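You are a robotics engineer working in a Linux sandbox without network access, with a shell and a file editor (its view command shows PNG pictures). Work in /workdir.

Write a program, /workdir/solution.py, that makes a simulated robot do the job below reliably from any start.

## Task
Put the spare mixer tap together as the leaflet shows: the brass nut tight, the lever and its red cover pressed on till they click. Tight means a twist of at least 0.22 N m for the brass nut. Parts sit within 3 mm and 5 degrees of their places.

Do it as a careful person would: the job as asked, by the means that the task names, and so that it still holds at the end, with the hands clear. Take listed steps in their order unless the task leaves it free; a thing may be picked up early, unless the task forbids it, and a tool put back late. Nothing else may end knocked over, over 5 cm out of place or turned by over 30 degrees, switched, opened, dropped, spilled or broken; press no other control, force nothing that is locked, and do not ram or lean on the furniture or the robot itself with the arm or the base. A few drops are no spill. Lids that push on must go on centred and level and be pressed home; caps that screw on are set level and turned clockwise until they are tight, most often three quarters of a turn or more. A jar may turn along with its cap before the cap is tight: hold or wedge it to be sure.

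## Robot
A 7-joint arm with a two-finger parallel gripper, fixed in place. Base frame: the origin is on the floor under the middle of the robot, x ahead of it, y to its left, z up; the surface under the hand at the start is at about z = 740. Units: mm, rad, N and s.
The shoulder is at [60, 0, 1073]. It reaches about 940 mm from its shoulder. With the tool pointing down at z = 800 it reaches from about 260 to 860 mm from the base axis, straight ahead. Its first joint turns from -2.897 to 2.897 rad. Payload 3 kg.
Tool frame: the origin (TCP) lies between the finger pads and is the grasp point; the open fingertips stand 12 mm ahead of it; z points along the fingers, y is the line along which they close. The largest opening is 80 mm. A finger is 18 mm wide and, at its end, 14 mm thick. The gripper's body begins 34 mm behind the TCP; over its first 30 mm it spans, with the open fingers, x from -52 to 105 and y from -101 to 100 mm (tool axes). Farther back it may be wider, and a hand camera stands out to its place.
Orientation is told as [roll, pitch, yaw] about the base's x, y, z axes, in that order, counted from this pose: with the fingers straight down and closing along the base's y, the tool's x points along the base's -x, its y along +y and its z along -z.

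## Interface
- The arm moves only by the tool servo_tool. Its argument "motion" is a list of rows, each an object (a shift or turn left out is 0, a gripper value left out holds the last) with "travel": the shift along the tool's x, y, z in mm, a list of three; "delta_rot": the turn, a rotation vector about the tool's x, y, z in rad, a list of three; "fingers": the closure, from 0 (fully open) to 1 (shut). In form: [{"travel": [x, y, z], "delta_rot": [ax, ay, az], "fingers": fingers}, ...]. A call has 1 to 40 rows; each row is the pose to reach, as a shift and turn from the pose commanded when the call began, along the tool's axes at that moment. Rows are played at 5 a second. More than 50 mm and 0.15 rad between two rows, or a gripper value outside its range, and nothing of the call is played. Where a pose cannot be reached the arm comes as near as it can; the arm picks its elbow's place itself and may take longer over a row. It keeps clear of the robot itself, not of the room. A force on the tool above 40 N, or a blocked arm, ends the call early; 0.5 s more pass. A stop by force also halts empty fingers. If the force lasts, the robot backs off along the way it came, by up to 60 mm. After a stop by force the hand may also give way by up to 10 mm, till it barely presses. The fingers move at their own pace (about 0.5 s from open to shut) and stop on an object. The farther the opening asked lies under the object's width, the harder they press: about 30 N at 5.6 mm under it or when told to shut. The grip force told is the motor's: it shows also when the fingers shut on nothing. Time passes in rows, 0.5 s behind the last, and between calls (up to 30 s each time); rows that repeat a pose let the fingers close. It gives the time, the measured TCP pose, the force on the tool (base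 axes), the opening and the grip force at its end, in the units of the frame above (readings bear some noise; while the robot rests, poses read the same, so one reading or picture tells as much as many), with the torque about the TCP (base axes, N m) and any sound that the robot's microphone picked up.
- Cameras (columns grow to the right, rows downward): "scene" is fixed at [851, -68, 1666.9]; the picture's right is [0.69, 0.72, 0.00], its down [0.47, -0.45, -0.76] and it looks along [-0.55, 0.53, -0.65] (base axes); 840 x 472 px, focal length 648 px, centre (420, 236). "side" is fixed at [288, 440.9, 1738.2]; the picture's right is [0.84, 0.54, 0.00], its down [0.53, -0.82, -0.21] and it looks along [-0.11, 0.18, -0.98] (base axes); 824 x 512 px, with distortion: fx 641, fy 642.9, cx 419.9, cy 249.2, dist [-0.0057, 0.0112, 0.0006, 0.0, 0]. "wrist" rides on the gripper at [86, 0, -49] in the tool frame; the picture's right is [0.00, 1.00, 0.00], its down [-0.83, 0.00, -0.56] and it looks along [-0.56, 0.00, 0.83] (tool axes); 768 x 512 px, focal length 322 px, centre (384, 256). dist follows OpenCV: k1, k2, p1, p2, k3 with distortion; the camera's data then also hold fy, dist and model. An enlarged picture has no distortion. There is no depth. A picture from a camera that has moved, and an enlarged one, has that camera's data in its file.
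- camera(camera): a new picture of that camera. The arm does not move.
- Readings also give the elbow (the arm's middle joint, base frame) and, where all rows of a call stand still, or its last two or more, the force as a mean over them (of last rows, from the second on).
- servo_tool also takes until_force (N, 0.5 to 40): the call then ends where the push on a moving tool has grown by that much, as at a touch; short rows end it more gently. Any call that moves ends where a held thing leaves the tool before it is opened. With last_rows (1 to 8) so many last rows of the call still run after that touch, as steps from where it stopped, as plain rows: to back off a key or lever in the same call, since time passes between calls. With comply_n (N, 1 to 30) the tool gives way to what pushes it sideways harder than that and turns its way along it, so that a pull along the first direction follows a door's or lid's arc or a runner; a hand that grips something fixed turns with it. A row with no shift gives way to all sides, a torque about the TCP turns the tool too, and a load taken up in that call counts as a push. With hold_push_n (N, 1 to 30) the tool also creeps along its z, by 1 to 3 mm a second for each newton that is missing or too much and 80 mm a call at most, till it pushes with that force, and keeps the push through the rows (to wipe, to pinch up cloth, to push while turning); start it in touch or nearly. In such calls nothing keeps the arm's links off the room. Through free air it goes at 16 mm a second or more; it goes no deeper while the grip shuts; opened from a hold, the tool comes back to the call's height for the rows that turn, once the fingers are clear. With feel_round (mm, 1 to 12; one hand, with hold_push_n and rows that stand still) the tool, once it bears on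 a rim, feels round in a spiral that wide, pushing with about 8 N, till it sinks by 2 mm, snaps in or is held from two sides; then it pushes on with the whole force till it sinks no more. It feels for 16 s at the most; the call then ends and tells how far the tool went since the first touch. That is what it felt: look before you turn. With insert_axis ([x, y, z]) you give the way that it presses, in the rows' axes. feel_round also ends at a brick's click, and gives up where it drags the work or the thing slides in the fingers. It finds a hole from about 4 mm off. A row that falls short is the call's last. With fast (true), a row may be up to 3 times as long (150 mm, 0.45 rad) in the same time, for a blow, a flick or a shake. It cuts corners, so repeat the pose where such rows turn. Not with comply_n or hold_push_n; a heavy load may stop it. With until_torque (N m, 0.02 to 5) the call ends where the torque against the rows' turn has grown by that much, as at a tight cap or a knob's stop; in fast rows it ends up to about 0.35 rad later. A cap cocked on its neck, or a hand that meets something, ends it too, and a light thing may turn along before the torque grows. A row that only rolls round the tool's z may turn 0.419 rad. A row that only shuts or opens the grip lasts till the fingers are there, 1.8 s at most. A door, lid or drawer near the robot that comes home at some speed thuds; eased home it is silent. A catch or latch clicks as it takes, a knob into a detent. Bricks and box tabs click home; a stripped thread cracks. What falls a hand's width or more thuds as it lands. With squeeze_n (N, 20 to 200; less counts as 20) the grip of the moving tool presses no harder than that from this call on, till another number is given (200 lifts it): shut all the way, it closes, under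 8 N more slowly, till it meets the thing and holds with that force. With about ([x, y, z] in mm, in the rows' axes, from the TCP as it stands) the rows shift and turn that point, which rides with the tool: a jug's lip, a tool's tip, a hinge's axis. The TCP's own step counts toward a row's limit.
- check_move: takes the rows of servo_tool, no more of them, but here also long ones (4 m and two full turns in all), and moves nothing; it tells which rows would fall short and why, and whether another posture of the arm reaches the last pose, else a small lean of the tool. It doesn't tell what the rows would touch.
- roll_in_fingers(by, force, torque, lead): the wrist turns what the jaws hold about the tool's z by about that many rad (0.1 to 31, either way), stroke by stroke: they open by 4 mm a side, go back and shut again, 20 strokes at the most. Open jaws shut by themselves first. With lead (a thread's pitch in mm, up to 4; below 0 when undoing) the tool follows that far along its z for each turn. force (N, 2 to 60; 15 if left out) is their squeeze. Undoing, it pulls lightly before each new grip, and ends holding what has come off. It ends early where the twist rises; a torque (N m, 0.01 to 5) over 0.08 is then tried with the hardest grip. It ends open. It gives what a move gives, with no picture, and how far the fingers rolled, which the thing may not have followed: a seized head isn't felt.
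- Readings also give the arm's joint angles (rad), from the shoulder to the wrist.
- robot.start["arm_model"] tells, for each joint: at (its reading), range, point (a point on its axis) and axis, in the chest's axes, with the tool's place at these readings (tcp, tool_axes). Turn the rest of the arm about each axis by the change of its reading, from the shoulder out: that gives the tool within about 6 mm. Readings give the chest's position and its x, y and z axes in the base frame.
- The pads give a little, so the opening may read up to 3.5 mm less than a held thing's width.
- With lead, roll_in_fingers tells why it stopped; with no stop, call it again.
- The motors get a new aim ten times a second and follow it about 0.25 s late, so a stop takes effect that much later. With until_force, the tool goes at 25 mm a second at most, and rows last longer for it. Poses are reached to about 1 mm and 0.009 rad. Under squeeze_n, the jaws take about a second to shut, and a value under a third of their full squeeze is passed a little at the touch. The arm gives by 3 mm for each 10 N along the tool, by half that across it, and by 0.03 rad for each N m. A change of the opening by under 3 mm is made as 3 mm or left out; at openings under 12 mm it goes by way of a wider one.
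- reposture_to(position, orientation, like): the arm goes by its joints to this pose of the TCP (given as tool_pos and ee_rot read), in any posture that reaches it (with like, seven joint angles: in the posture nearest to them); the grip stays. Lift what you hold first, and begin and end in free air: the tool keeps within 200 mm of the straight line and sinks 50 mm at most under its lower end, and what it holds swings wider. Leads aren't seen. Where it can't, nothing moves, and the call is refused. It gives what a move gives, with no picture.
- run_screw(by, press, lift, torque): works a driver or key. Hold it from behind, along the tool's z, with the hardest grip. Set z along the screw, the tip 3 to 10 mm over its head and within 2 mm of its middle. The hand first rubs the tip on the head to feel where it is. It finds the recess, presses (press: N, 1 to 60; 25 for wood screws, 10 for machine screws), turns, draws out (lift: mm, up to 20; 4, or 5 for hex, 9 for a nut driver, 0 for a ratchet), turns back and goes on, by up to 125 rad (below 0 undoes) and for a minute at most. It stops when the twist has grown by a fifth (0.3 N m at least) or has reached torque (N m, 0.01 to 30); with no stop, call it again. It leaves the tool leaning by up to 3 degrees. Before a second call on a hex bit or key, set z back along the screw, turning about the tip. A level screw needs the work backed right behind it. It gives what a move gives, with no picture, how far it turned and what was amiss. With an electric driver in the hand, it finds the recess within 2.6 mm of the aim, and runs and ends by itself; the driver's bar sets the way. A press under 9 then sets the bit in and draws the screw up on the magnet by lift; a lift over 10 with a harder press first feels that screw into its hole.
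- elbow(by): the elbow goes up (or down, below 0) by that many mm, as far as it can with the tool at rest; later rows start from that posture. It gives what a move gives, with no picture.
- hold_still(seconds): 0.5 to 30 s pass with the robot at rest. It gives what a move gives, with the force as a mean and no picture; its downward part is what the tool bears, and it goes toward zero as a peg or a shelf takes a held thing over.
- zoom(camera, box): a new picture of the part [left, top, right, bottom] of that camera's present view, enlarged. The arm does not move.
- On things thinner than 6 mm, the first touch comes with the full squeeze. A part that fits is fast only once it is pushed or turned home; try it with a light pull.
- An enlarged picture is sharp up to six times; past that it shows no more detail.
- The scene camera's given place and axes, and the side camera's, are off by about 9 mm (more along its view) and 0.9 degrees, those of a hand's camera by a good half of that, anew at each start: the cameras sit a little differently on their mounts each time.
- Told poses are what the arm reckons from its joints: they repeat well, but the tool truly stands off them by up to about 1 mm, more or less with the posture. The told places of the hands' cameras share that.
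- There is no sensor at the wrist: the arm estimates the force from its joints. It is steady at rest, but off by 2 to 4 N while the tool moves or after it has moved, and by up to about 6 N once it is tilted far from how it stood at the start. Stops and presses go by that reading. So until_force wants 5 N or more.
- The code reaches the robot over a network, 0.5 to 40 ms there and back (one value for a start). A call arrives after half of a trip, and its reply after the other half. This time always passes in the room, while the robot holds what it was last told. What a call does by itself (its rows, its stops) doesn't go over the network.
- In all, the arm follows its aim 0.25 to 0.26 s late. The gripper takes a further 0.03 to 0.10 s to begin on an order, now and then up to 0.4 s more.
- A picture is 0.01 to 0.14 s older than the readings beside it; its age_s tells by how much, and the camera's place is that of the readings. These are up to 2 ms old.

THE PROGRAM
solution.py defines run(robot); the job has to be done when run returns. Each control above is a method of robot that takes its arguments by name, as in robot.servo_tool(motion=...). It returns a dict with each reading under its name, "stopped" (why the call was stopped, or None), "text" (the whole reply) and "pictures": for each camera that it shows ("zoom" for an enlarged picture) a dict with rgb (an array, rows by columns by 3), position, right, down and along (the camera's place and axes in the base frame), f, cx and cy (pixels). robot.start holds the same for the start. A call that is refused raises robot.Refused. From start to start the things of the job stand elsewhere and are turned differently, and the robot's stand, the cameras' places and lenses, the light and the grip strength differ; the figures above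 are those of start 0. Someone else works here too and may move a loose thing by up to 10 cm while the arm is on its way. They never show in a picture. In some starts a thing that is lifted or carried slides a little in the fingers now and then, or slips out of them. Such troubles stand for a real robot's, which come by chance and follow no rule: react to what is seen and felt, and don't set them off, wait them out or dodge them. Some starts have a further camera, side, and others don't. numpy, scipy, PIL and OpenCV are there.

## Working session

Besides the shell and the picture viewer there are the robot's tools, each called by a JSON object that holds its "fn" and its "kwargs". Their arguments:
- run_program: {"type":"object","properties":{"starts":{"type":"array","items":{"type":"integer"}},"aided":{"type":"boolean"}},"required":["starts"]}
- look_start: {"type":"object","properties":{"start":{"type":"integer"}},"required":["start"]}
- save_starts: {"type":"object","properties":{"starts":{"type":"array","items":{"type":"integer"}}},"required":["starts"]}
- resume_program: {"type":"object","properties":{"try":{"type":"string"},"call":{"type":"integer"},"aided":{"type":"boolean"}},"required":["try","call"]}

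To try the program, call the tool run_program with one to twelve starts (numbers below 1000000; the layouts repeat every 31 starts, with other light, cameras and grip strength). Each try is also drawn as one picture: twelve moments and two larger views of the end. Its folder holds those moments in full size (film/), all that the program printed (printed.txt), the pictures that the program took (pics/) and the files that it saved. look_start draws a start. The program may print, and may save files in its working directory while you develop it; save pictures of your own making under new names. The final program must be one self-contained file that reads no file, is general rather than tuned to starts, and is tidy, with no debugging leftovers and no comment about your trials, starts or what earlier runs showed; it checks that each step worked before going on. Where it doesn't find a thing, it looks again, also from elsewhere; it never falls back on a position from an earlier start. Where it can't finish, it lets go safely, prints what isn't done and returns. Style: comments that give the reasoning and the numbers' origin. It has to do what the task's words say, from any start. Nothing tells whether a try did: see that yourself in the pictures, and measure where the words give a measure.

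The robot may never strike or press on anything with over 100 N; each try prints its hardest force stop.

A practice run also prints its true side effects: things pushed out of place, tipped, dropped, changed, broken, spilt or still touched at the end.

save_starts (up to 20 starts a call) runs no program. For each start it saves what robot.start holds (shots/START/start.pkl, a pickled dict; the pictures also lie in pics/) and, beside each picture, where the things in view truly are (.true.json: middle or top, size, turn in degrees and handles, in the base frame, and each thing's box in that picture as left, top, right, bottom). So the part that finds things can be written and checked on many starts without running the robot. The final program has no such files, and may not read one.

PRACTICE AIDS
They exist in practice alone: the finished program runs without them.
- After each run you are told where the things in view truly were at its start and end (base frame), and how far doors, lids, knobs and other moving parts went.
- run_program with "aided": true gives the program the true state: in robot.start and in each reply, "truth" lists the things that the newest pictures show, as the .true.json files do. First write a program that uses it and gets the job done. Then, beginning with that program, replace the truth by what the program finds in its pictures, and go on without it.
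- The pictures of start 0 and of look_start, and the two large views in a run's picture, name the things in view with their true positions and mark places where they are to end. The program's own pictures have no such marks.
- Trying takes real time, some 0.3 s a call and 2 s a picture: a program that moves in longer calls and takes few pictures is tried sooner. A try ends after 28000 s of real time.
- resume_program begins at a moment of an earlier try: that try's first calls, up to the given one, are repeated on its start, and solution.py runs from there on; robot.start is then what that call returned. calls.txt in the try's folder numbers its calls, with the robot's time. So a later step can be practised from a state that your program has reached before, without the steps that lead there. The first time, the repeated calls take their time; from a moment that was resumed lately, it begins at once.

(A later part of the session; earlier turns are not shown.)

```bash
cd /workdir; cat src/c_vision.py src/d_find0.py
```

```text
# ---------------------------------------------------------------------------------------------- pictures

# The hand camera's place in the tool frame as the task gives it: columns are right, down and along.
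MOUNT = Pose(turn(Y * -0.598) @ np.array([[0, -1, 0], [1, 0, 0], [0, 0, 1]]), (86, 0, -49))


def log_colours(rgb, blur):
    """Brightness, warmth (red over blue) and greenness. Light and colour cast only add constants to these."""
    c = np.log(cv2.GaussianBlur(rgb.astype(np.float32), (0, 0), blur) + 8)
    return np.dstack([c[..., :2].mean(2), c[..., 0] - c[..., 2], c[..., 1] - (c[..., 0] + c[..., 2]) / 2])


def bench_colour(pictures):
    """The colour of the bench's light wood in one camera's pictures."""
    c = np.vstack([log_colours(p['rgb'], 1.0)[::4, ::4].reshape(-1, 3) for p in pictures])
    wood = (c[:, 0] > 4.2) & (abs(c[:, 1] - 0.8) < 0.4) & (abs(c[:, 2] - 0.07) < 0.1)
    return np.median(c[wood] if wood.mean() > 0.03 else c, 0)


def stuff_map(colours, stuff):
    """How much each pixel looks like the material, from 0 to 1. Colours are counted from the bench's.

    Measured (warmth, greenness): grey (-0.5, -0.04), brass (0.8 and more, 0.35), red (0.6, -0.55),
    blue (-1.5, -0.1), teal (-0.9, 0.4). Dark wood has the bench's hue and is 0.7 to 0.9 darker.
    """
    light, warm, green = np.moveaxis(colours, -1, 0)
    if stuff in ('chrome', 'white', 'black'):
        grey = ramp(warm, -0.17, -0.33) * ramp(warm, -1.05, -0.85) * ramp(abs(green + 0.04), 0.22, 0.14)
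        return grey * {'chrome': ramp(light, -1.3, -0.8), 'white': ramp(light, -0.25, 0.15),
                       'black': ramp(light, -0.35, -0.7)}[stuff]
    if stuff == 'brass':
        return ramp(green, 0.09, 0.18) * ramp(warm, 0.05, 0.3)
    if stuff == 'red':
        return ramp(green, -0.18, -0.32) * ramp(warm, -0.2, 0.05)
    if stuff == 'blue':
        return ramp(warm, -0.85, -1.1) * ramp(green, 0.15, 0.03)
    if stuff == 'teal':
        return ramp(green, 0.1, 0.2) * ramp(warm, -0.3, -0.5)
    wood = ramp(warm, -0.35, -0.2) * ramp(warm, 0.7, 0.5) * ramp(abs(green + 0.02), 0.18, 0.1)
    dark = np.maximum(ramp(light, -0.4, -0.65), ramp(green, -0.02, -0.045) * ramp(light, -0.05, -0.25))
    return wood * (dark if stuff == 'dark' else 1 - dark)


def camera_of(picture):
    axes = np.c_[picture['right'], picture['down'], picture['along']]
    return Pose(Rotation.from_matrix(axes).as_matrix(), picture['position'])


class View:
    """A picture and its camera. For the hand camera, `mount` replaces the told place on the gripper."""

    def __init__(self, picture, bench, mount=None, opening=80.0):
        self.rgb = picture['rgb']
        self.focal = picture['f']
        self.centre = np.array([picture['cx'], picture['cy']]) - 0.5
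        self.camera = camera_of(picture)
        self.colours = (log_colours(self.rgb, 0.8) - bench).astype(np.float32)
        self.maps = {}
        self.fingers, self.opening = [], opening
        if mount is not None:
            self.tool = self.camera @ MOUNT.inv()
            self.camera = self.tool @ mount
            self.fingers = finger_blocks(opening)

    def project(self, points):
        q = self.camera.inv()(points)
        return self.centre + self.focal * q[..., :2] / np.maximum(q[..., 2:], 1e-3)

    def open_pixels(self):
        """1 where the picture shows the room, 0 where a finger is in the way."""
        if 'open' not in self.maps:
            mask = np.ones(self.rgb.shape[:2], np.float32)
            for block in self.fingers:
                corners = block.frame((block.half + 0.5) * list(itertools.product((-1, 1), repeat=3)))
                outline = cv2.convexHull(self.project(self.tool(corners)).astype(np.int32))
                cv2.fillConvexPoly(mask, outline, 0)
            self.maps['open'] = mask
        return self.maps['open']

    def read(self, image, points):
        """The image's values where the points fall, 0 outside of it."""
        pixels = np.clip(self.project(points), -9, 9999).astype(np.float32).reshape(-1, 2)
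        count = len(pixels)
        pixels = np.resize(pixels, (count // 1024 + 1, 1024, 2))     # remap takes no very long rows
        values = cv2.remap(image, pixels, None, cv2.INTER_LINEAR).reshape((-1,) + image.shape[2:])
        return values[:count].reshape(points.shape[:-1] + image.shape[2:])

    def likeness_map(self, stuff):
        if stuff not in self.maps:
            self.maps[stuff] = stuff_map(self.colours, stuff).astype(np.float32)
        return self.maps[stuff]

    def likeness(self, stuff, points):
        return self.read(self.likeness_map(stuff), points)

    def shows(self, points):
        """Which points fall inside the picture with no finger in front of them."""
        pixels = self.project(points)
        seen = ((pixels > 3) & (pixels < np.array(self.rgb.shape[1::-1]) - 4)).all(-1)
        if self.fingers:
            near, eye = self.tool.inv()(points), self.tool.inv()(self.camera.t)
            path = eye + unit(near - eye)[:, None] * np.arange(60.0, 130.0, 2.0)[:, None]
            before = np.arange(60.0, 130.0, 2.0) < np.linalg.norm(near - eye, axis=1)[:, None] - 1
            seen &= ~(np.any([b.holds(path) for b in self.fingers], 0) & before).any(1)
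        return seen


def shared_likeness(views, stuff, points):
    """The likeness at points in space, as a mean over the views that show them."""
    shown = [v.read(v.open_pixels(), points) for v in views]
    total = sum(v.likeness(stuff, points) * s for v, s in zip(views, shown))
    return total / np.maximum(sum(shown), min(len(views), 1.5))


# ------------------------------------------------------------------------------------------ edge fitting

TRIALS = norm.ppf(qmc.Halton(6, seed=0).random(3000) * 0.998 + 0.001)


class Clues:
    """The edges that one view shows near a model's edges.

    For each model point, `across` is the direction that crosses its edge in the picture, and `strength`
    tells how sharp a step in colour lies at each of the `offsets` (mm) along that direction.
    """

    def __init__(self, view, points, along, reach):
        self.view, self.points = view, points
        self.across = unit(np.cross(points - view.camera.t, along))
        self.offsets = np.linspace(-reach, reach, 81)
        pixel = np.linalg.norm(points.mean(0) - view.camera.t) / view.focal if len(points) else 1.0
        self.pixel = pixel
        if not len(points):
            self.strength = np.zeros((0, 81))
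            return
        line = points[:, None] + self.across[:, None] * self.offsets[:, None]
        # Three parallel scans, so that grain and edges that run another way count for little.
        scans = [view.read(view.colours, line + (along * k * max(pixel, 0.35))[:, None]) for k in (-2, 0, 2)]
        colours = np.mean(scans, 0) * [1.0, 1.5, 2.0]               # shadows change brightness but not hue
        step = self.offsets[1] - self.offsets[0]
        blur = max(0.8 * step, 0.7 * pixel, 0.1)
        slope = np.linalg.norm(gaussian_filter1d(colours, blur / step, axis=1, order=1, mode='nearest'), axis=2)
        jump = slope * 2.5 * np.hypot(blur, pixel) / step
        inside = view.read(np.ones(view.rgb.shape[:2], np.float32), line) > 0.99
        self.strength = jump * (maximum_filter(~inside, (1, 9)) == 0)

    def peaks(self, count=4):
        """Offsets and weights of the sharpest steps at each point."""
        s = self.strength
        before, at, after = s[:, :-2], s[:, 1:-1], s[:, 2:]
        height = np.where((at > before) & (at >= after), at, 0)
        where = self.offsets[1:-1] + (self.offsets[1] - self.offsets[0]) * np.clip(
            0.5 * (after - before) / np.maximum(2 * at - before - after, 1e-6), -0.5, 0.5)
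        best = np.argsort(-height, 1)[:, :count]
        height = np.take_along_axis(height, best, 1)
        return np.take_along_axis(where, best, 1), height ** 2 / (height ** 2 + 0.2 ** 2)

    def by_thing(self, origin):
        """How a twist of the thing about `origin` moves each point across its edge."""
        return np.c_[self.across, np.cross(self.points - origin, self.across)]

    def by_camera(self):
        """The same for a twist of the camera in its own axes."""
        R = self.view.camera.R
        return -self.by_thing(self.view.camera.t) @ np.kron(np.eye(2), R)

    def matched(self, within):
        where, weight = self.peaks()
        return (weight * (abs(where) < max(within, 1.2 * self.pixel))).max(1, initial=0)


def gather(view, shape, pose, reach, others=()):
    """Clues for a shape at a pose. `others` are (shape, pose) of things that may stand before it."""
    points, along = shape.edges(pose.inv()(view.camera.t), Z @ pose.R, np.clip(shape.size.max() / 40, 0.8, 2.5))
    points, along = pose(points), along @ pose.R.T
    seen = view.shows(points)
    for other, place in others:
        seen &= ~other.hides(place.inv()(points), place.inv()(view.camera.t))
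    return Clues(view, points[seen], along[seen], reach)


def best_twist(effect, clues, spread, offset, reach):
    """The change of the unknowns that lays the most model points on edges.

    `effect` tells how each unknown moves each point, `spread` is each unknown's expected size and `offset`
    how far it has moved already. Many trial changes are scored; the best are polished by least squares.
    """
    where, weight = (np.vstack(v) for v in zip(*[c.peaks() for c in clues]))
    if len(where) < 12:
        return np.zeros(len(spread))
    effect, offset = effect * spread, offset / spread
    grid = np.linspace(-reach, reach, 61)
    table = (weight[..., None] * np.exp(-0.5 * ((where[..., None] - grid) / (reach / 7)) ** 2)).max(1)
    table[:, [0, -1]] = 0
    # Trials spread as the unknowns do, but no wider than the scans reach.
    shaping = np.linalg.inv(np.linalg.cholesky(np.eye(len(spread)) + effect.T @ effect / len(effect) / (0.3 * reach) ** 2))
    trials = np.zeros((len(TRIALS), len(spread)))
    trials[1:, :6] = TRIALS[1:] * np.linspace(0.3, 1.2, len(TRIALS) - 1)[:, None]
    trials = trials @ shaping
    some = np.arange(0, len(effect), max(1, len(effect) // 300))
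    cells = np.clip(np.rint((trials @ effect[some].T / reach + 1) * 30).astype(int), 0, 60)
    trials = trials[np.r_[0, np.argsort(-table[some, cells].sum(1))[:10]]]
    pixel = max(c.pixel for c in clues)
    stiffness = 1 / len(effect) ** 0.5       # points along one edge share their errors
    for width in np.maximum(reach * np.array([0.25, 0.2, 0.15, 0.12, 0.1, 0.08, 0.06]), max(0.7 * pixel, 0.12)):
        miss = where - (trials @ effect.T)[..., None]
        pull = weight * np.exp(-0.5 * (miss / width) ** 2)
        score = pull.max(2).sum(1) * stiffness - 0.1 * ((trials + offset) ** 2).sum(1)
        pull = pull / (pull.sum(2, keepdims=True) + 0.3) * stiffness / width ** 2
        normal = np.einsum('tn,ni,nj->tij', pull.sum(2), effect, effect, optimize=True) + np.eye(len(spread))
        trials = trials + np.linalg.solve(normal, ((pull * miss).sum(2) @ effect - trials - offset)[..., None])[..., 0]
    return trials[np.argmax(score)] * spread


def fit(views, shape, pose, spread, axes=np.eye(3), reach=8.0, others=()):
    """Lays a shape's edges on the views' edges. Gives the pose and the share of the edges that was found.

    `spread` is how far the given pose may be off: three shifts and three turns along `axes`. With several
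    views each may be off sideways by 0.002 rad, as the arm's own error differs from posture to posture.
    """
    to_world = np.kron(np.eye(2), axes)
    loose = 2 * len(views) if len(views) > 1 else 0
    spread = np.r_[np.maximum(spread, [0.01] * 3 + [1e-4] * 3), [0.002] * loose]
    offset = np.zeros(len(spread))
    cameras = [v.camera for v in views]
    floor = max(1.0, 4 * max(np.linalg.norm(pose.t - v.camera.t) / v.focal for v in views))
    for reach in np.maximum(reach * np.array([1, 0.7, 0.4, 0.2, 0.1]), floor):
        clues = [gather(v, shape, pose, reach, others) for v in views]
        effect = [np.c_[c.by_thing(pose.t) @ to_world, np.zeros((len(c.points), loose))] for c in clues]
        for k in range(loose // 2):
            effect[k][:, 6 + 2 * k:8 + 2 * k] = clues[k].by_camera()[:, 3:5]
        change = best_twist(np.vstack(effect), clues, spread, offset, reach)
        offset += change
        pose = pose.twisted(to_world @ change[:6])
        for k in range(loose // 2):
            views[k].camera = cameras[k] @ Pose(turn(np.r_[offset[6 + 2 * k:8 + 2 * k], 0]))
    found = np.concatenate([gather(v, shape, pose, floor, others).matched(0.45) for v in views])
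    for view, camera in zip(views, cameras):
        view.camera = camera
    return pose, float(found.sum() / max(len(found), 30))


def colour_match(views, shape, pose, others=()):
    """The share of the shape's surface that has the right colour in the views; None if too little shows."""
    likes = []
    for view in views:
        eye = pose.inv()(view.camera.t)
        to_eye = unit(eye - shape.points)
        facing = (shape.normals * to_eye).sum(1)
        mirrored_up = (2 * facing[:, None] * shape.normals - to_eye) @ (Z @ pose.R)
        # Chrome looks grey only where it mirrors the room, not the bench.
        index = np.flatnonzero((facing > 0.25) & ((shape.stuff != 'chrome') | (mirrored_up > 0.15)))
        index = index[::max(1, len(index) // 250)]
        points = pose(shape.points[index])
        seen = view.shows(points) & ~shape.hides(shape.points[index], eye)
        for other, place in others:
            seen &= ~other.hides(place.inv()(points), place.inv()(view.camera.t))
        if seen.sum() >= max(6, 0.25 * len(index)):
            likes.append(np.concatenate([view.likeness(s, points[seen & (shape.stuff[index] == s)])
                                         for s in set(shape.stuff[index][seen])]).mean())
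    return float(np.mean(likes)) if likes else None


def plain_match(edges, colours):
    """Whether a fit from close by is a true one.

    A part that is there matches 0.65 to 0.9 of its edges, or about 0.5 where it is dark or mirrors its
    surroundings; then its colour has to agree. The rims of other parts match up to 0.56.
    """
    return edges > 0.63 or (edges > 0.4 and (colours or 0) > 0.55)


def calibrate(views, finger_view, body):
    """Finds the camera's true place on the gripper together with the tap body's pose.

    The fingers pin the camera down where parts will be held; the body, seen from all sides, fixes its tilt.
    The task puts the camera's error at some 5 mm (more along its view) and 0.009 rad.
    """
    points, along = finger_edges(finger_view.opening).edges(None, None, 0.4)
    points, along = finger_view.tool(points), along @ finger_view.tool.R.T
    spread = np.array([6, 6, 9, 0.008, 0.008, 0.008, 10, 10, 1.5, 0.1])

    def refine(offset, reaches, with_body):
        for reach in reaches:
            mount, pose = MOUNT @ Pose(turn(offset[3:6]), offset[:3]), body.twisted(np.r_[offset[6:9], 0, 0, offset[9]])
            for view in views + [finger_view]:
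                view.camera = view.tool @ mount
            clues = [Clues(finger_view, points, along, reach)] + [gather(v, BODY, pose, reach) for v in with_body]
            effect = [np.c_[c.by_camera(), c.by_thing(pose.t)[:, [0, 1, 2, 5]] * (k > 0)] for k, c in enumerate(clues)]
            offset = offset + best_twist(np.vstack(effect), clues, spread, offset, reach)
        found = [c.matched(0.5).mean() for c in clues]
        return min(found[0], np.mean(found)), offset, mount, pose

    starts = [np.r_[shift, np.zeros(7)] for shift in itertools.product((-11, -4, 4, 11), (-11, -4, 4, 11), (-11, 0, 11))]
    offset = max((refine(s, (8, 5, 3, 1.5, 1.2), []) for s in starts), key=lambda r: r[0])[1]
    refine(offset, [1.2], [])
    body = fit(views, BODY, body, [8, 8, 1, 0, 0, 0.1], reach=14)[0]
    quality, _, mount, body = refine(offset, (3, 3, 2, 1.5, 1.2, 1.2, 1.2), views)
    return mount, body, quality

def post_candidates(views, centre, radius):
    """Places where a tall brass tube stands on a dark plate, the likeliest first."""
    ticks = np.arange(-radius, radius + 1, 6.0)
    floor = np.stack(np.meshgrid(centre[0] + ticks, centre[1] + ticks, [TABLE], indexing='ij'), -1)[:, :, 0]

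    def mean(stuff, offsets):
        return np.mean([shared_likeness(views, stuff, floor + o) for o in offsets], 0)

    tube = mean('brass', [h * Z + o for h in (20, 45, 70, 95, 110) for o in ring(3) * 10])
    score = tube * (0.5 + mean('dark', ring(12) * 38 + PLATE_TOP * Z)) - mean('brass', ring(12) * 60 + 60 * Z)
    score[np.linalg.norm(floor[..., :2], axis=-1) > 900] = 0          # beyond the arm: the leaflet's drawings
    peaks = (score == maximum_filter(score, 15)) & (score > 0.35)
    return list(floor[peaks][np.argsort(-score[peaks])])


def plate_yaw(views, post):
    """How the plate is turned, by its dark corners and its two metal tabs. Its y points away from the robot."""
    yaws = bearing(post) + np.linspace(-np.pi, 0, 61)
    corners = list(itertools.product((-43, 43), (-43, 43), [PLATE_TOP]))
    tabs = list(itertools.product((-66, -58, 58, 66), (-7, 7), [2]))
    score = sum(shared_likeness(views, stuff, np.stack([standing(post, y)(points) for y in yaws])).mean(1)
                for stuff, points in (('dark', corners), ('chrome', tabs)))
    return yaws[np.argmax(gaussian_filter1d(score, 1.5))]
```

```bash
cd /workdir; cat src/e_arm.py src/f_find.py
```

```text
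# --------------------------------------------------------------------------------------------------- arm

SHOULDER = np.array([60.0, 0.0, 1073.0])
MAST = np.array([-164.0, 170.0, 0.0])       # the camera mast on the robot's own stand, measured with the hand camera
LEFTMOST = 2.06                             # the bearing at which the forearm comes up against the mast


def bearing(place):
    return heading(place - SHOULDER)


def swing_of(pose):
    """The hand's turn against the arm's plane. Joint 7 allows -2.08 to 3.65 rad of it."""
    upright = turn_onto(pose.axis, -Z) @ pose.R
    return wrap(heading(-upright[:, 0]) - bearing(pose.t) - 0.785) + 0.785


def hand_pose(place, swing=0.0, lean=(0, 0, 0)):
    return Pose(turn(lean) @ fingers_down(bearing(place) + swing), place)


def wrist_of(pose):
    """The wrist joint's place, the way that the arm points and the tool's lean that way.

    By the arm model the wrist lies 207 behind the TCP and 88 off the tool's axis.
    """
    flange = pose.t - 207 * pose.axis
    out = level(bearing(flange))
    lean = np.arctan2(pose.axis @ out, -pose.axis[2])
    return flange - 88 * (np.cos(lean) * out + np.sin(lean) * Z), out, lean


def reachable(pose):
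    """Whether the arm takes this pose with its elbow up.

    Its two links are 326.6 and 392.8 long, so it is straight at 719. Joint 6 lets the tool point 0.58 rad above
    the forearm.
    """
    wrist, out, lean = wrist_of(pose)
    wrist = wrist - SHOULDER
    span = np.linalg.norm(wrist)
    if not 270 < span < 708 or abs(pose.axis @ np.cross(Z, out)) > span / 1100 or heading(out) > LEFTMOST:
        return False
    forearm_dip = np.arccos((span ** 2 + 392.8 ** 2 - 326.6 ** 2) / (2 * span * 392.8)) - np.arcsin(wrist[2] / span)
    return forearm_dip + 0.21 + lean - np.pi / 2 < 0.45 and -1.8 < swing_of(pose) < 3.35


def poses_between(start, goal, stride, spin):
    """Rows from one pose to another that speed up and slow down gently and keep joint 7 within its range.

    Long ways bend round the robot.
    """
    leans = [turn_of(turn_onto(-Z, p.axis)) for p in (start, goal)]
    yaw, arc = bearing(start.t) + swing_of(start), wrap(bearing(goal.t) - bearing(start.t))
    yaw_change = arc + swing_of(goal) - swing_of(start)
    arc *= np.linalg.norm(goal.t - start.t) > 150
    first, last = start.t - SHOULDER, turn(Z * -arc) @ (goal.t - SHOULDER)
    length = np.hypot(np.linalg.norm(last - first), arc * max(np.linalg.norm(p[:2]) for p in (first, last)))
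    rows = max(length / stride, (abs(yaw_change) + np.linalg.norm(leans[1] - leans[0])) / spin)
    speeds = np.ones(int(np.ceil(rows + 1e-6)))
    if rows > 2:
        speeds = np.r_[0.4, speeds[1:], 0.6, 0.25]
    return [Pose(turn(leans[0] + s * (leans[1] - leans[0])) @ fingers_down(yaw + s * yaw_change),
                 SHOULDER + turn(Z * s * arc) @ (first + s * (last - first))) for s in np.cumsum(speeds) / speeds.sum()]


class Arm:
    """The robot's calls, in terms of poses in the base frame."""

    def __init__(self, robot):
        self.robot = robot
        self.biases = [np.zeros(3)]         # the told TCP stands a little off the one that the camera's place gives
        self.mount = MOUNT
        self.bench = None
        self.clicks = 0
        self.note(robot.start)

    def note(self, reply):
        self.reply = reply
        self.tool = Pose(Rotation.from_euler('xyz', reply['ee_rot']).as_matrix() @ fingers_down(0),
                         reply['tool_pos'] + np.mean(self.biases[-6:], 0))
        self.opening = reply['gripper_width']
        self.force = np.array(reply['wrist_force'])
        self.stopped = reply['stopped']
        self.clicks += any(word in str(reply.get('heard')) for word in ('click', 'snap'))

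    def play(self, poses, opening=None, **options):
        """Moves through the poses. True if nothing stopped the move."""
        grip = {} if opening is None else {'fingers': float(np.clip(1 - opening / 80, 0, 1))}
        while poses:
            steps = [self.tool.inv() @ p for p in poses[:40]]
            count = next((k for k, s in enumerate(steps) if np.linalg.norm(turn_of(s.R)) > 2.9), len(steps))
            rows = [dict(travel=s.t.tolist(), delta_rot=turn_of(s.R).tolist(), **grip) for s in steps[:count]]
            self.note(self.robot.servo_tool(motion=rows, **options))
            if self.stopped or np.linalg.norm(poses[count - 1].t - self.tool.t) > 12:
                return False
            poses = poses[count:]
        return True

    def go(self, *goals, stride=42.0, spin=0.125, **options):
        poses = [self.tool]
        for goal in goals:
            poses += poses_between(poses[-1], goal, stride, spin)
        done = self.play(poses[1:] + poses[-1:], **options)
        print('      miss', self.tool.t - goal.t, turn_of(self.tool.R @ goal.R.T) * 1000)  #DBG
        return done

    def shift(self, by, **options):
        return self.go(self.tool.shifted(np.array(by, float)), **options)

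    def settle(self, goal, within=0.4, **options):
        """A move ends up to a millimetre off; a few small moves take that out."""
        for _ in range(4):
            if np.linalg.norm(goal.t - self.tool.t) < within and angle_between(goal.axis, self.tool.axis) < 0.008:
                return
            if not self.go(goal, stride=10, **options):
                return

    def raise_elbow(self, always=False):
        """The elbow drifts sideways from move to move, till the arm would meet itself. This sets it upright."""
        flange = self.tool.t - 207 * self.tool.axis
        if always or abs((self.reply['elbow'] - SHOULDER) @ level(bearing(flange) + np.pi / 2)) > 50:
            self.note(self.robot.elbow(by=400))

    def leave_mast(self):
        """A forearm that is behind the mast can't swing past it. The hand goes round it on the shoulder's side.

        The hand is 107 wide from its axis and the mast 22; a height of 1210 clears the shoulder.
        """
        elbow = np.array(self.reply['elbow'])
        if bearing(self.tool.t) > 1.5 and np.cross(level(heading(self.tool.t - elbow)), MAST - elbow)[2] < 70:
            self.go(hand_pose(MAST - X * 165 + Z * 1180))
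            self.play([Pose(self.tool.R, MAST + level(angle) * 165 + Z * 1210) for angle in np.arange(3.2, 6.3, 0.2)])
            self.go(hand_pose(SHOULDER * X + level(1.2) * 450 + Z * 1120))

    def unwind(self):
        """Turns joint 7 back to the middle of its range."""
        by = self.reply['joint angles'][6] + 0.785
        angles = np.linspace(0, by, int(abs(by) / 0.13) + 2)[1:]
        self.play([Pose(turn(Z * angle) @ self.tool.R, self.tool.t) for angle in np.r_[angles, by]])

    def wind(self, steps):
        """Turns the hand clockwise in steps of 0.055 rad. Gives the torque against it after each, in N m."""
        start, torques = self.tool, []
        for step in range(1, steps + 1):
            self.play([Pose(turn(Z * -0.055 * step) @ start.R, start.t)])
            torques.append(self.reply['wrist_torque'][2])
        return torques

    def grip(self, opening, rows=3, **options):
        self.play([self.tool] * rows, opening, **options)

    def picture(self, box):
        """The box (left, top, right, bottom) of the hand camera's view, enlarged."""
        picture = self.robot.zoom(camera='wrist', box=[int(round(b)) for b in box])['pictures']['zoom']
        seen_from = camera_of(picture) @ MOUNT.inv()
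        self.biases.append(seen_from.t - self.reply['tool_pos'])
        self.tool = seen_from
        return picture

    def look(self, box):
        return View(self.picture(box), self.bench, self.mount, self.opening)

    def look_at(self, points, margin):
        """An enlarged view that holds the points with a margin in mm round them."""
        lens = self.robot.start['pictures']['wrist']
        size = np.array(lens['rgb'].shape[1::-1])
        q = (self.tool @ self.mount).inv()(points).reshape(-1, 3)
        depth = np.maximum(q[:, 2:], 30)
        low = np.clip(size / 2 + lens['f'] * ((q[:, :2] - margin) / depth).min(0), 0, size)
        high = np.clip(size / 2 + lens['f'] * ((q[:, :2] + margin) / depth).max(0), 0, size)
        half = size / 2 * np.clip(((high - low) / size).max(), 1 / 6, 1)       # sharp up to six times
        middle = np.clip((low + high) / 2, half, size - half)
        return self.look(np.r_[middle - half, middle + half])


# ----------------------------------------------------------------------------------------- finding things

VERBOSE = False  #DBG
def some(items, count):
    return items[np.linspace(0, len(items) - 1, count).astype(int)]


def disc(width):
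    return cv2.getStructuringElement(cv2.MORPH_ELLIPSE, (int(width) | 1,) * 2)


def apart(shape, one, other):
    """How far two poses of a shape lie apart, in mm. A turn about its own axis counts only if it shows."""
    points = np.array([shape.middle, (0, 0, 0)])
    return float(np.linalg.norm(one(points) - other(points), axis=1).max())


def marks(shape, rest, count=48):
    """Points where the shape at rest shows its colour (weight over 0), and points just beside it."""
    points, rise = rest(shape.points), shape.normals @ rest.R[2]
    on_top = (rise > 0.7) & ~shape.hides(shape.points, rest.inv()(Z * 5000))
    own = np.flatnonzero(np.where(shape.stuff == 'chrome', on_top, rise > -0.5))    # chrome sides mirror the bench
    beside = (points[own][:, None] + ring(8) * 11).reshape(-1, 3)
    clear = some(np.flatnonzero(cKDTree(points[:, :2]).query(beside[:, :2])[0] > 6), count)
    stuffs = shape.stuff[np.r_[some(own, count), own[clear // 8]]]
    # In a slanted view a tall thing's sides cover some of the points beside it, so these count for less.
    against = 1.0 if 'chrome' in stuffs else min(1.0, 25 / np.ptp(points[:, 2]))
    return np.vstack([points[some(own, count)], beside[clear]]), stuffs, np.repeat([1, -against], count) / count


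class Chart:
    """The views laid over a grid round the tap, layer by layer. A thing's colour gathers where it truly is."""
    STEP = 3.0
    CORNER, CELLS = np.array([-720.0, -450.0, 0.0]), (480, 290, 42)     # in the tap's axes

    def __init__(self, views, tap):
        self.views, self.frame = views, Pose(tap.R, (*tap.t[:2], TABLE)) @ Pose(t=self.CORNER)
        self.floor = self.frame(np.moveaxis(np.indices(self.CELLS[:2] + (1,)), 0, -1)[:, :, 0] * self.STEP)
        self.unexplained = [v.open_pixels().copy() for v in views]
        self.stacks = {}

    def to_pixel(self, view, layer):
        """The homography from one layer of the grid to a view."""
        grid = view.camera.inv() @ self.frame
        lens = np.array([[view.focal, 0, view.centre[0]], [0, view.focal, view.centre[1]], [0, 0, 1]])
        return lens @ np.c_[grid.R[:, 1], grid.R[:, 0], grid.t / self.STEP + grid.R[:, 2] * layer]

    def laid(self, images, layer):
        """The sum of one image for each view, as they fall on a layer."""
        return sum(cv2.warpPerspective(image, self.to_pixel(view, layer), self.CELLS[1::-1],
                                       flags=cv2.INTER_LINEAR | cv2.WARP_INVERSE_MAP)
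                   for view, image in zip(self.views, images))

    def layers(self, stuff, layers):
        """For each cell, the likeness to a material as a mean over the views that show the cell."""
        images = [np.dstack([v.likeness_map(stuff) * u, u]) for v, u in zip(self.views, self.unexplained)]
        sums = (self.laid(images, layer) for layer in layers)
        return np.dstack([s[..., 0] / np.maximum(s[..., 1], 1.4) for s in sums])       # one view alone counts less

    def stack(self, stuff):
        if stuff not in self.stacks:
            self.stacks[stuff] = self.layers(stuff, range(self.CELLS[2]))
        return self.stacks[stuff]

    def explain(self, shape, pose):
        """Takes a known thing's pixels out, so that they aren't taken for another thing."""
        stuffs = {'chrome' if s == 'white' else s for s in shape.stuff} - {'dark'}
        for view, unexplained in zip(self.views, self.unexplained):
            outline = np.zeros_like(unexplained)
            radius = int(4 * view.focal / np.linalg.norm(pose.t - view.camera.t)) + 1
            for pixel in np.clip(view.project(pose(shape.points)), -99, 9999).astype(int):
                cv2.circle(outline, pixel.tolist(), radius, 1, -1)
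            unexplained[(outline > 0) & (sum(view.likeness_map(s) for s in stuffs) > 0.2)] = 0
        self.stacks = {}

    def blank(self, cells):
        """Takes out the pixels that fall on these cells of the floor."""
        for view, unexplained in zip(self.views, self.unexplained):
            mask = cv2.warpPerspective(cells.astype(np.uint8), self.to_pixel(view, 0), unexplained.shape[::-1])
            unexplained[mask > 0] = 0

    def candidates(self, shape, rests, yaws, count):
        """The poses at which the shape's colours fit best. `rests` holds (pose at rest, mask of allowed cells)."""
        strides = np.array([self.CELLS[1] * self.CELLS[2], self.CELLS[2], 1])
        found = []
        for rest, allowed in rests:
            points, stuffs, weights = marks(shape, rest)
            lead = np.argmin(np.linalg.norm(points - np.median(points[weights > 0], 0), axis=1) + 99 * (weights < 0))
            layer = round(points[lead, 2] / self.STEP)
            seeds = np.argwhere((self.stack(stuffs[lead])[:, :, layer] > 0.3) & allowed)
            for yaw in yaws if len(seeds) else []:
                steps = np.rint((points - points[lead]) @ turn(Z * yaw).T / self.STEP).astype(int) @ strides
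                cells = (seeds @ strides[:2] + layer)[:, None] + steps
                score = sum(self.stack(s).take(cells[:, stuffs == s], mode='clip') @ weights[stuffs == s]
                            for s in set(stuffs))
                for _ in range(count):
                    best = np.argmax(score)
                    spot = standing(np.r_[seeds[best] * self.STEP, 0], yaw) @ Pose(t=-points[lead] * [1, 1, 0])
                    found.append((score[best], self.frame @ spot @ rest))
                    score[np.linalg.norm(seeds - seeds[best], axis=1) * self.STEP < 15] = -1
        kept = []
        for score, pose in sorted(found, key=lambda f: -f[0]):
            if len(kept) < count and score > 0.2 and all(apart(shape, pose, k) > 14 for _, k in kept):
                kept.append((score, pose))
        return kept

    def best(self, shape, rests, yaws, spread, others=(), least=0.45):
        """The candidate whose edges and colours both fit best, as (quality, pose); None if none fits.

        Things that are there match 0.53 to 0.9 of their edges, chance matches up to 0.43.
        """
        found = []
        for score, pose in self.candidates(shape, rests, yaws, 8):
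            if found and max(f[0] for f in found) > 0.7 + score / 2:
                break
            views = [v for v in self.views if v.shows(pose(some(shape.points, 60))).mean() > 0.5]
            views = sorted(views, key=lambda v: np.linalg.norm(v.camera.t - pose.t))[:4]
            if views:
                pose, edges = fit(views, shape, pose, spread, turn(Z * pose.yaw), 3 + 1.2 * spread[0], others)
                if VERBOSE: print('   cand', round(score, 2), pose.t, round(pose.tilt, 2), round(edges, 2), colour_match(views, shape, pose, others), len(views))  #DBG
                if edges > least and (colour_match(views, shape, pose, others) or 0) > 0.5:
                    found.append((edges + score / 2, pose))
        return max(found, key=lambda f: f[0], default=None)


class Part:
    """One part of the kit. `pose` is None while its place isn't known."""

    def __init__(self, name):
        self.name, self.shape, self.recipe = name, SHAPES[name], RECIPES[name]
        self.pose, self.fitted = None, False
        self.failed = []        # tool poses from which the fingers didn't get it
        self.round = name not in ('spout', 'lever')
        self.lost = False       # once it has gone missing, it may lie any way up
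        foot = self.shape.points[self.shape.points[:, 2] < 0.5]
        self.topples = np.arctan2(foot[:, 1].max(), self.shape.middle[2])       # the tilt past which it falls over

    def top(self, pose):
        """Its direction that points up when it stands. The spout tips from its hub on to its nozzle."""
        return pose.R @ turn(Y * 0.26 * (self.name == 'spout')) @ Z

    def tipped(self, pose):
        return angle_between(self.top(pose), Z)

    def settled(self, pose):
        """Where it ends up when it is let go in a pose that is nearly upright."""
        R = turn_onto(self.top(pose), Z) @ pose.R
        return Pose(R, (*pose.t[:2], TABLE - (self.shape.points @ R[2]).min()))

    def rests(self, upset):
        """The ways it may rest, as (axes, height of what it rests on): as set out or, if `upset`, after a fall."""
        if self.name == 'spout' and not upset:
            # It tips more or less where one end is on the board. On its side, the nozzle lies 0.1 rad lower.
            ways = [(turn(Y * -pitch), 0) for pitch in (0.19, 0.26)]
            ways += [(turn(Y * -pitch), BOARD_TOP) for pitch in (0, 0.26, 0.35)]
            return ways + [(turn(Y * -0.1) @ turn(X * roll), 0) for roll in (np.pi / 2, -np.pi / 2)]
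        if self.name == 'spout':
            return [(turn(Y * -pitch) @ turn(X * roll), height) for roll in (1.57, -1.57, 0.5, -0.5, 3.14)
                    for pitch, height in ((-0.1, 0), (0.15, BOARD_TOP), (0.3, RAIL_TOP))]
        if self.shape.size[2] < 6:
            tilts = [turn(0.3 * way) for way in ring(8)] if upset else [np.eye(3)]
            return [(R, height) for R in tilts for height in ((0,) if upset else (0, BOARD_TOP, RAIL_TOP))]
        rolls = (np.pi, np.pi / 2, -np.pi / 2)[:2 if self.round else 3] if upset else (0,)
        return [(turn(X * roll), height) for roll in rolls for height in (0, BOARD_TOP)]


class Bench:
    """What stands where."""
    # Things that are hard to mistake come first; each one found is no longer mistaken for a later one.
    SEARCH_ORDER = ('slip ring', 'base seal', 'dome cover', 'cartridge', 'spout', 'lever', 'plinth ring')

    def __init__(self, tap):
        self.tap = tap
        self.parts = [Part(name) for name in LEAFLET]
        self.fixed, self.leaflets, self.clutter = [(BODY, tap)], np.zeros((0, 3)), np.zeros((0, 3))

    def missing(self):
        return [p.name for p in self.parts if p.pose is None]

    def on_tap(self, part):
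        return part.pose is not None and np.linalg.norm((part.pose.t - self.tap.t)[:2]) < 25

    def things(self, without=()):
        return self.fixed + [(p.shape, p.pose) for p in self.parts if p.pose is not None and p not in without]

    def survey(self, views):
        """Finds the loose parts afresh, but for those that were examined from close by. Gives the parts sought."""
        chart = Chart(views, self.tap)
        loose = [p for p in self.parts if p.pose is None or not (p.lost or self.on_tap(p))]
        for part in loose:
            part.pose = None
        self.fixed = [(BODY, self.tap)]
        wood = chart.layers('bench', [0]) + chart.layers('dark', [0])
        on_bench = (cv2.blur(wood, (41, 41)) > 0.4) & (np.linalg.norm(chart.floor[..., :2], axis=-1) < 960)
        free = on_bench & ~self.find_leaflets(chart)
        # No part covers a disc of 75, so a grey patch that does is furniture beyond the bench's edge.
        grey, unseen = chart.layers('chrome', [0])[..., 0] > 0.4, chart.laid(chart.unexplained, 0) < 0.5
        slabs = cv2.morphologyEx((grey | unseen).astype(np.uint8), cv2.MORPH_OPEN, disc(75 / chart.STEP)) * grey
        chart.blank(cv2.dilate(slabs, disc(7)))
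        for shape, pose in self.things():
            chart.explain(shape, pose)
        for shape, yaws, spread in ((BOARD, np.arange(-0.8, 0.8, 0.05), [5, 5, 0, 0, 0, 0.05]),
                                    (POT, [0], [8, 8, 0, 0, 0, 0])):
            found = chart.best(shape, [(Pose(), free)], yaws, spread, least=0.3)    # nothing else has their looks
            if found:
                self.fixed.append((shape, found[1]))
        self.fixed += [(KNOB, pose) for score, pose in chart.candidates(KNOB, [(Pose(), free)], [0], 3) if score > 0.62]
        support = Relief(np.vstack([pose(shape.points) for shape, pose in self.fixed])).under(chart.floor, 16) - TABLE
        order = sorted(loose, key=lambda p: ((self.SEARCH_ORDER + (p.name,)).index(p.name), p.lost))
        for upset, part in itertools.product((False, True), order):
            if part.pose is None:
                self.find_part(chart, part, upset, free, support)
        # Whatever else isn't bare bench, or wasn't seen, counts as 30 high: the tallest of the other kit's flat parts.
        strange = cv2.morphologyEx((chart.layers('bench', [0]) < 0.25).astype(np.uint8), cv2.MORPH_OPEN, np.ones((4, 4)))
        cells = chart.floor[strange > 0]
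        known = cKDTree(np.vstack([pose(shape.points)[:, :2] for shape, pose in self.things()]))
        self.clutter = cells[np.isinf(known.query(cells[:, :2], distance_upper_bound=35)[0])] + Z * 30
        return loose

    def find_leaflets(self, chart):
        """Notes the leaflets as obstacles; gives the cells that they cover. They are 265 high and lean 0.44 rad."""
        grey = chart.layers('chrome', [0])[..., 0] > 0.4
        seen = chart.laid(chart.unexplained, 0) > 0.5
        # Behind a leaflet's foot there is no bare bench, and the foot is longer than the lever.
        shown, bare = (np.cumsum(c[:, ::-1], 1)[:, ::-1] for c in (seen, chart.layers('bench', [0])[..., 0] > 0.5))
        paper = (grey & (bare < 0.2 * shown)) | ~seen
        paper = cv2.morphologyEx(paper.astype(np.uint8), cv2.MORPH_OPEN, np.ones((47, 3)))
        paper = cv2.morphologyEx(cv2.dilate(paper, np.ones((1, 7))) * grey, cv2.MORPH_OPEN, np.ones((13, 3)))
        paper = np.maximum.accumulate((paper > 0) & (self.tap.inv()(chart.floor)[..., 1] > 0), 1)
        chart.blank(cv2.dilate(paper.astype(np.uint8), disc(5)))
        # Seen from aside, a leaflet's top covers bench beyond its ends. There the border of the paper runs steeply.
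        first = np.where(paper.any(1), paper.argmax(1), -1)
        even = maximum_filter(first, 7) + maximum_filter(-first, 7) <= 2
        columns = np.flatnonzero(maximum_filter(even & (first >= 0), 7))
        feet = chart.floor[columns, first[columns]]
        feet = feet[self.tap.inv()(feet)[:, 1] < 310]
        upward = Z + np.tan(0.44) * self.tap.R[:, 1]
        self.leaflets = (feet[:, None] + np.outer(np.arange(0, 270, 4.0), upward)).reshape(-1, 3)
        return paper

    def find_part(self, chart, part, upset, free, support):
        rests = []
        for R, height in part.rests(upset):
            hub = part.shape.points[part.shape.points[:, 0] > -30]
            rest = Pose(R, Z * (height - (hub @ R[2]).min()))
            rests.append((rest, free & (support > height - 3) if part.name != 'spout' else free))
        turnable = not part.round or (upset and part.shape.size[2] > 6)
        yaws = np.arange(72) * np.pi / 36 if turnable else [0]
        if part.name == 'spout' or upset:
            spread = [5, 5, 4, 0.15, 0.12, 0.08]
        else:
            spread = [3, 3, 1.5, 0.01, 0.01, 0.06 * turnable]
        found = chart.best(part.shape, rests, yaws, spread, self.things()[:1])
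        if not found and upset:         # it may lean on something; a closer look will tell
            found = next(iter(chart.candidates(part.shape, rests, yaws, 1)), None)
            part.lost = True
        print('FOUND', part.name, upset, found and (round(found[0], 2), found[1].t, round(found[1].tilt, 2)))  #DBG
        if found:
            part.pose = found[1]
            chart.explain(part.shape, part.pose)
            self.rest(part)

    def tell_way_up(self, part, rough, views):
        """From afar the ways that a part may lie look alike. This tries them all on enlarged views."""
        middle, others, found = rough(part.shape.middle), self.things([part]), []
        floor = Relief(np.vstack([pose(shape.points) for shape, pose in self.fixed])).under(middle, 6)
        floor = floor if floor < TABLE + RAIL_TOP + 1 else TABLE
        guesses = [rough]
        for R in [R for upset in (False, True) for R, height in part.rests(upset) if height == 0]:
            rolls = part.round and abs(R[2, 2]) < 0.5
            for yaw in np.arange(16) * np.pi / 8 if rolls else [rough.yaw]:
                axes = turn(Z * yaw) @ R
                lowest = (part.shape.points[part.shape.points[:, 0] > -30] @ axes[2]).min()
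                guesses.append(Pose(axes, (*(middle - axes @ part.shape.middle)[:2], floor - lowest)))
        for guess in guesses:
            pose, edges = fit(views, part.shape, guess, [4, 4, 2.5, 0.13, 0.13, 0.15], np.eye(3), 10, others)
            colours = colour_match(views, part.shape, pose, others)
            if plain_match(edges, colours):
                found.append((edges, pose))
            if VERBOSE: print('   way', round(guess.tilt, 2), pose.t, round(pose.tilt, 2), round(edges, 2), colours)  #DBG
        print('WAYS', part.name, [(round(e, 2), round(p.tilt, 2), p(part.shape.middle).round().tolist()) for e, p in sorted(found, key=lambda f: -f[0])[:5]])  #DBG
        part.pose = max(found, key=lambda f: f[0])[1] if found else None
        if found:
            self.rest(part)

    def rest(self, part):
        """Sets an upright part exactly on what is under it: pictures tell the height worse than the bench does."""
        if part.pose.tilt < 0.06 and not self.on_tap(part):
            foot = part.pose(part.shape.points[part.shape.points[:, 2] < 0.5])
            under = Relief(np.vstack([pose(shape.points) for shape, pose in self.fixed])).under(foot, 4)
            drop = part.pose.t[2] - np.percentile(under, 85)
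            if abs(drop) < 9:
                part.pose = standing(part.pose.t - Z * drop, part.pose.yaw)

    def relief(self, without=(), more=()):
        """The obstacles, without some parts and with some more (shape, pose)."""
        clutter = self.clutter
        for part in without:
            if part.pose is not None:
                clutter = clutter[cKDTree(part.pose(part.shape.points)).query(clutter, distance_upper_bound=45)[0] > 45]
        points = np.vstack([pose(shape.points) for shape, pose in self.things(without) + list(more)])
        return Relief(np.vstack([points, self.leaflets, clutter]))


class Relief:
    """The height of all that stands on the bench. What clears it can also be lifted straight up."""
    CELL, HALF = 2.0, 620

    def __init__(self, points):
        heights = np.full((2 * self.HALF, 2 * self.HALF), TABLE, np.float32)
        np.maximum.at(heights, self.cells(points), points[:, 2])
        self.maps = {0: cv2.morphologyEx(heights, cv2.MORPH_CLOSE, np.ones((3, 3)))}       # fills in between points

    def cells(self, points):
        cells = np.clip(np.rint(points[..., :2] / self.CELL).astype(int) + self.HALF, 0, 2 * self.HALF - 1)
        return cells[..., 0], cells[..., 1]

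    def under(self, points, margin):
        """The greatest height within a margin round each point."""
        if margin not in self.maps:
            self.maps[margin] = cv2.dilate(self.maps[0], disc(2 * margin / self.CELL))
        return self.maps[margin][self.cells(points)]

    def gap(self, points, margin):
        return (points[..., 2] - self.under(points, margin)).min(-1)

    def room(self, points):
        """How far each point lies from the nearest thing, seen from above."""
        if 'room' not in self.maps:
            bare = (self.maps[0] < TABLE + 3).astype(np.uint8)
            self.maps['room'] = cv2.distanceTransform(bare, cv2.DIST_L2, 5) * self.CELL
        return self.maps['room'][self.cells(points)]
```

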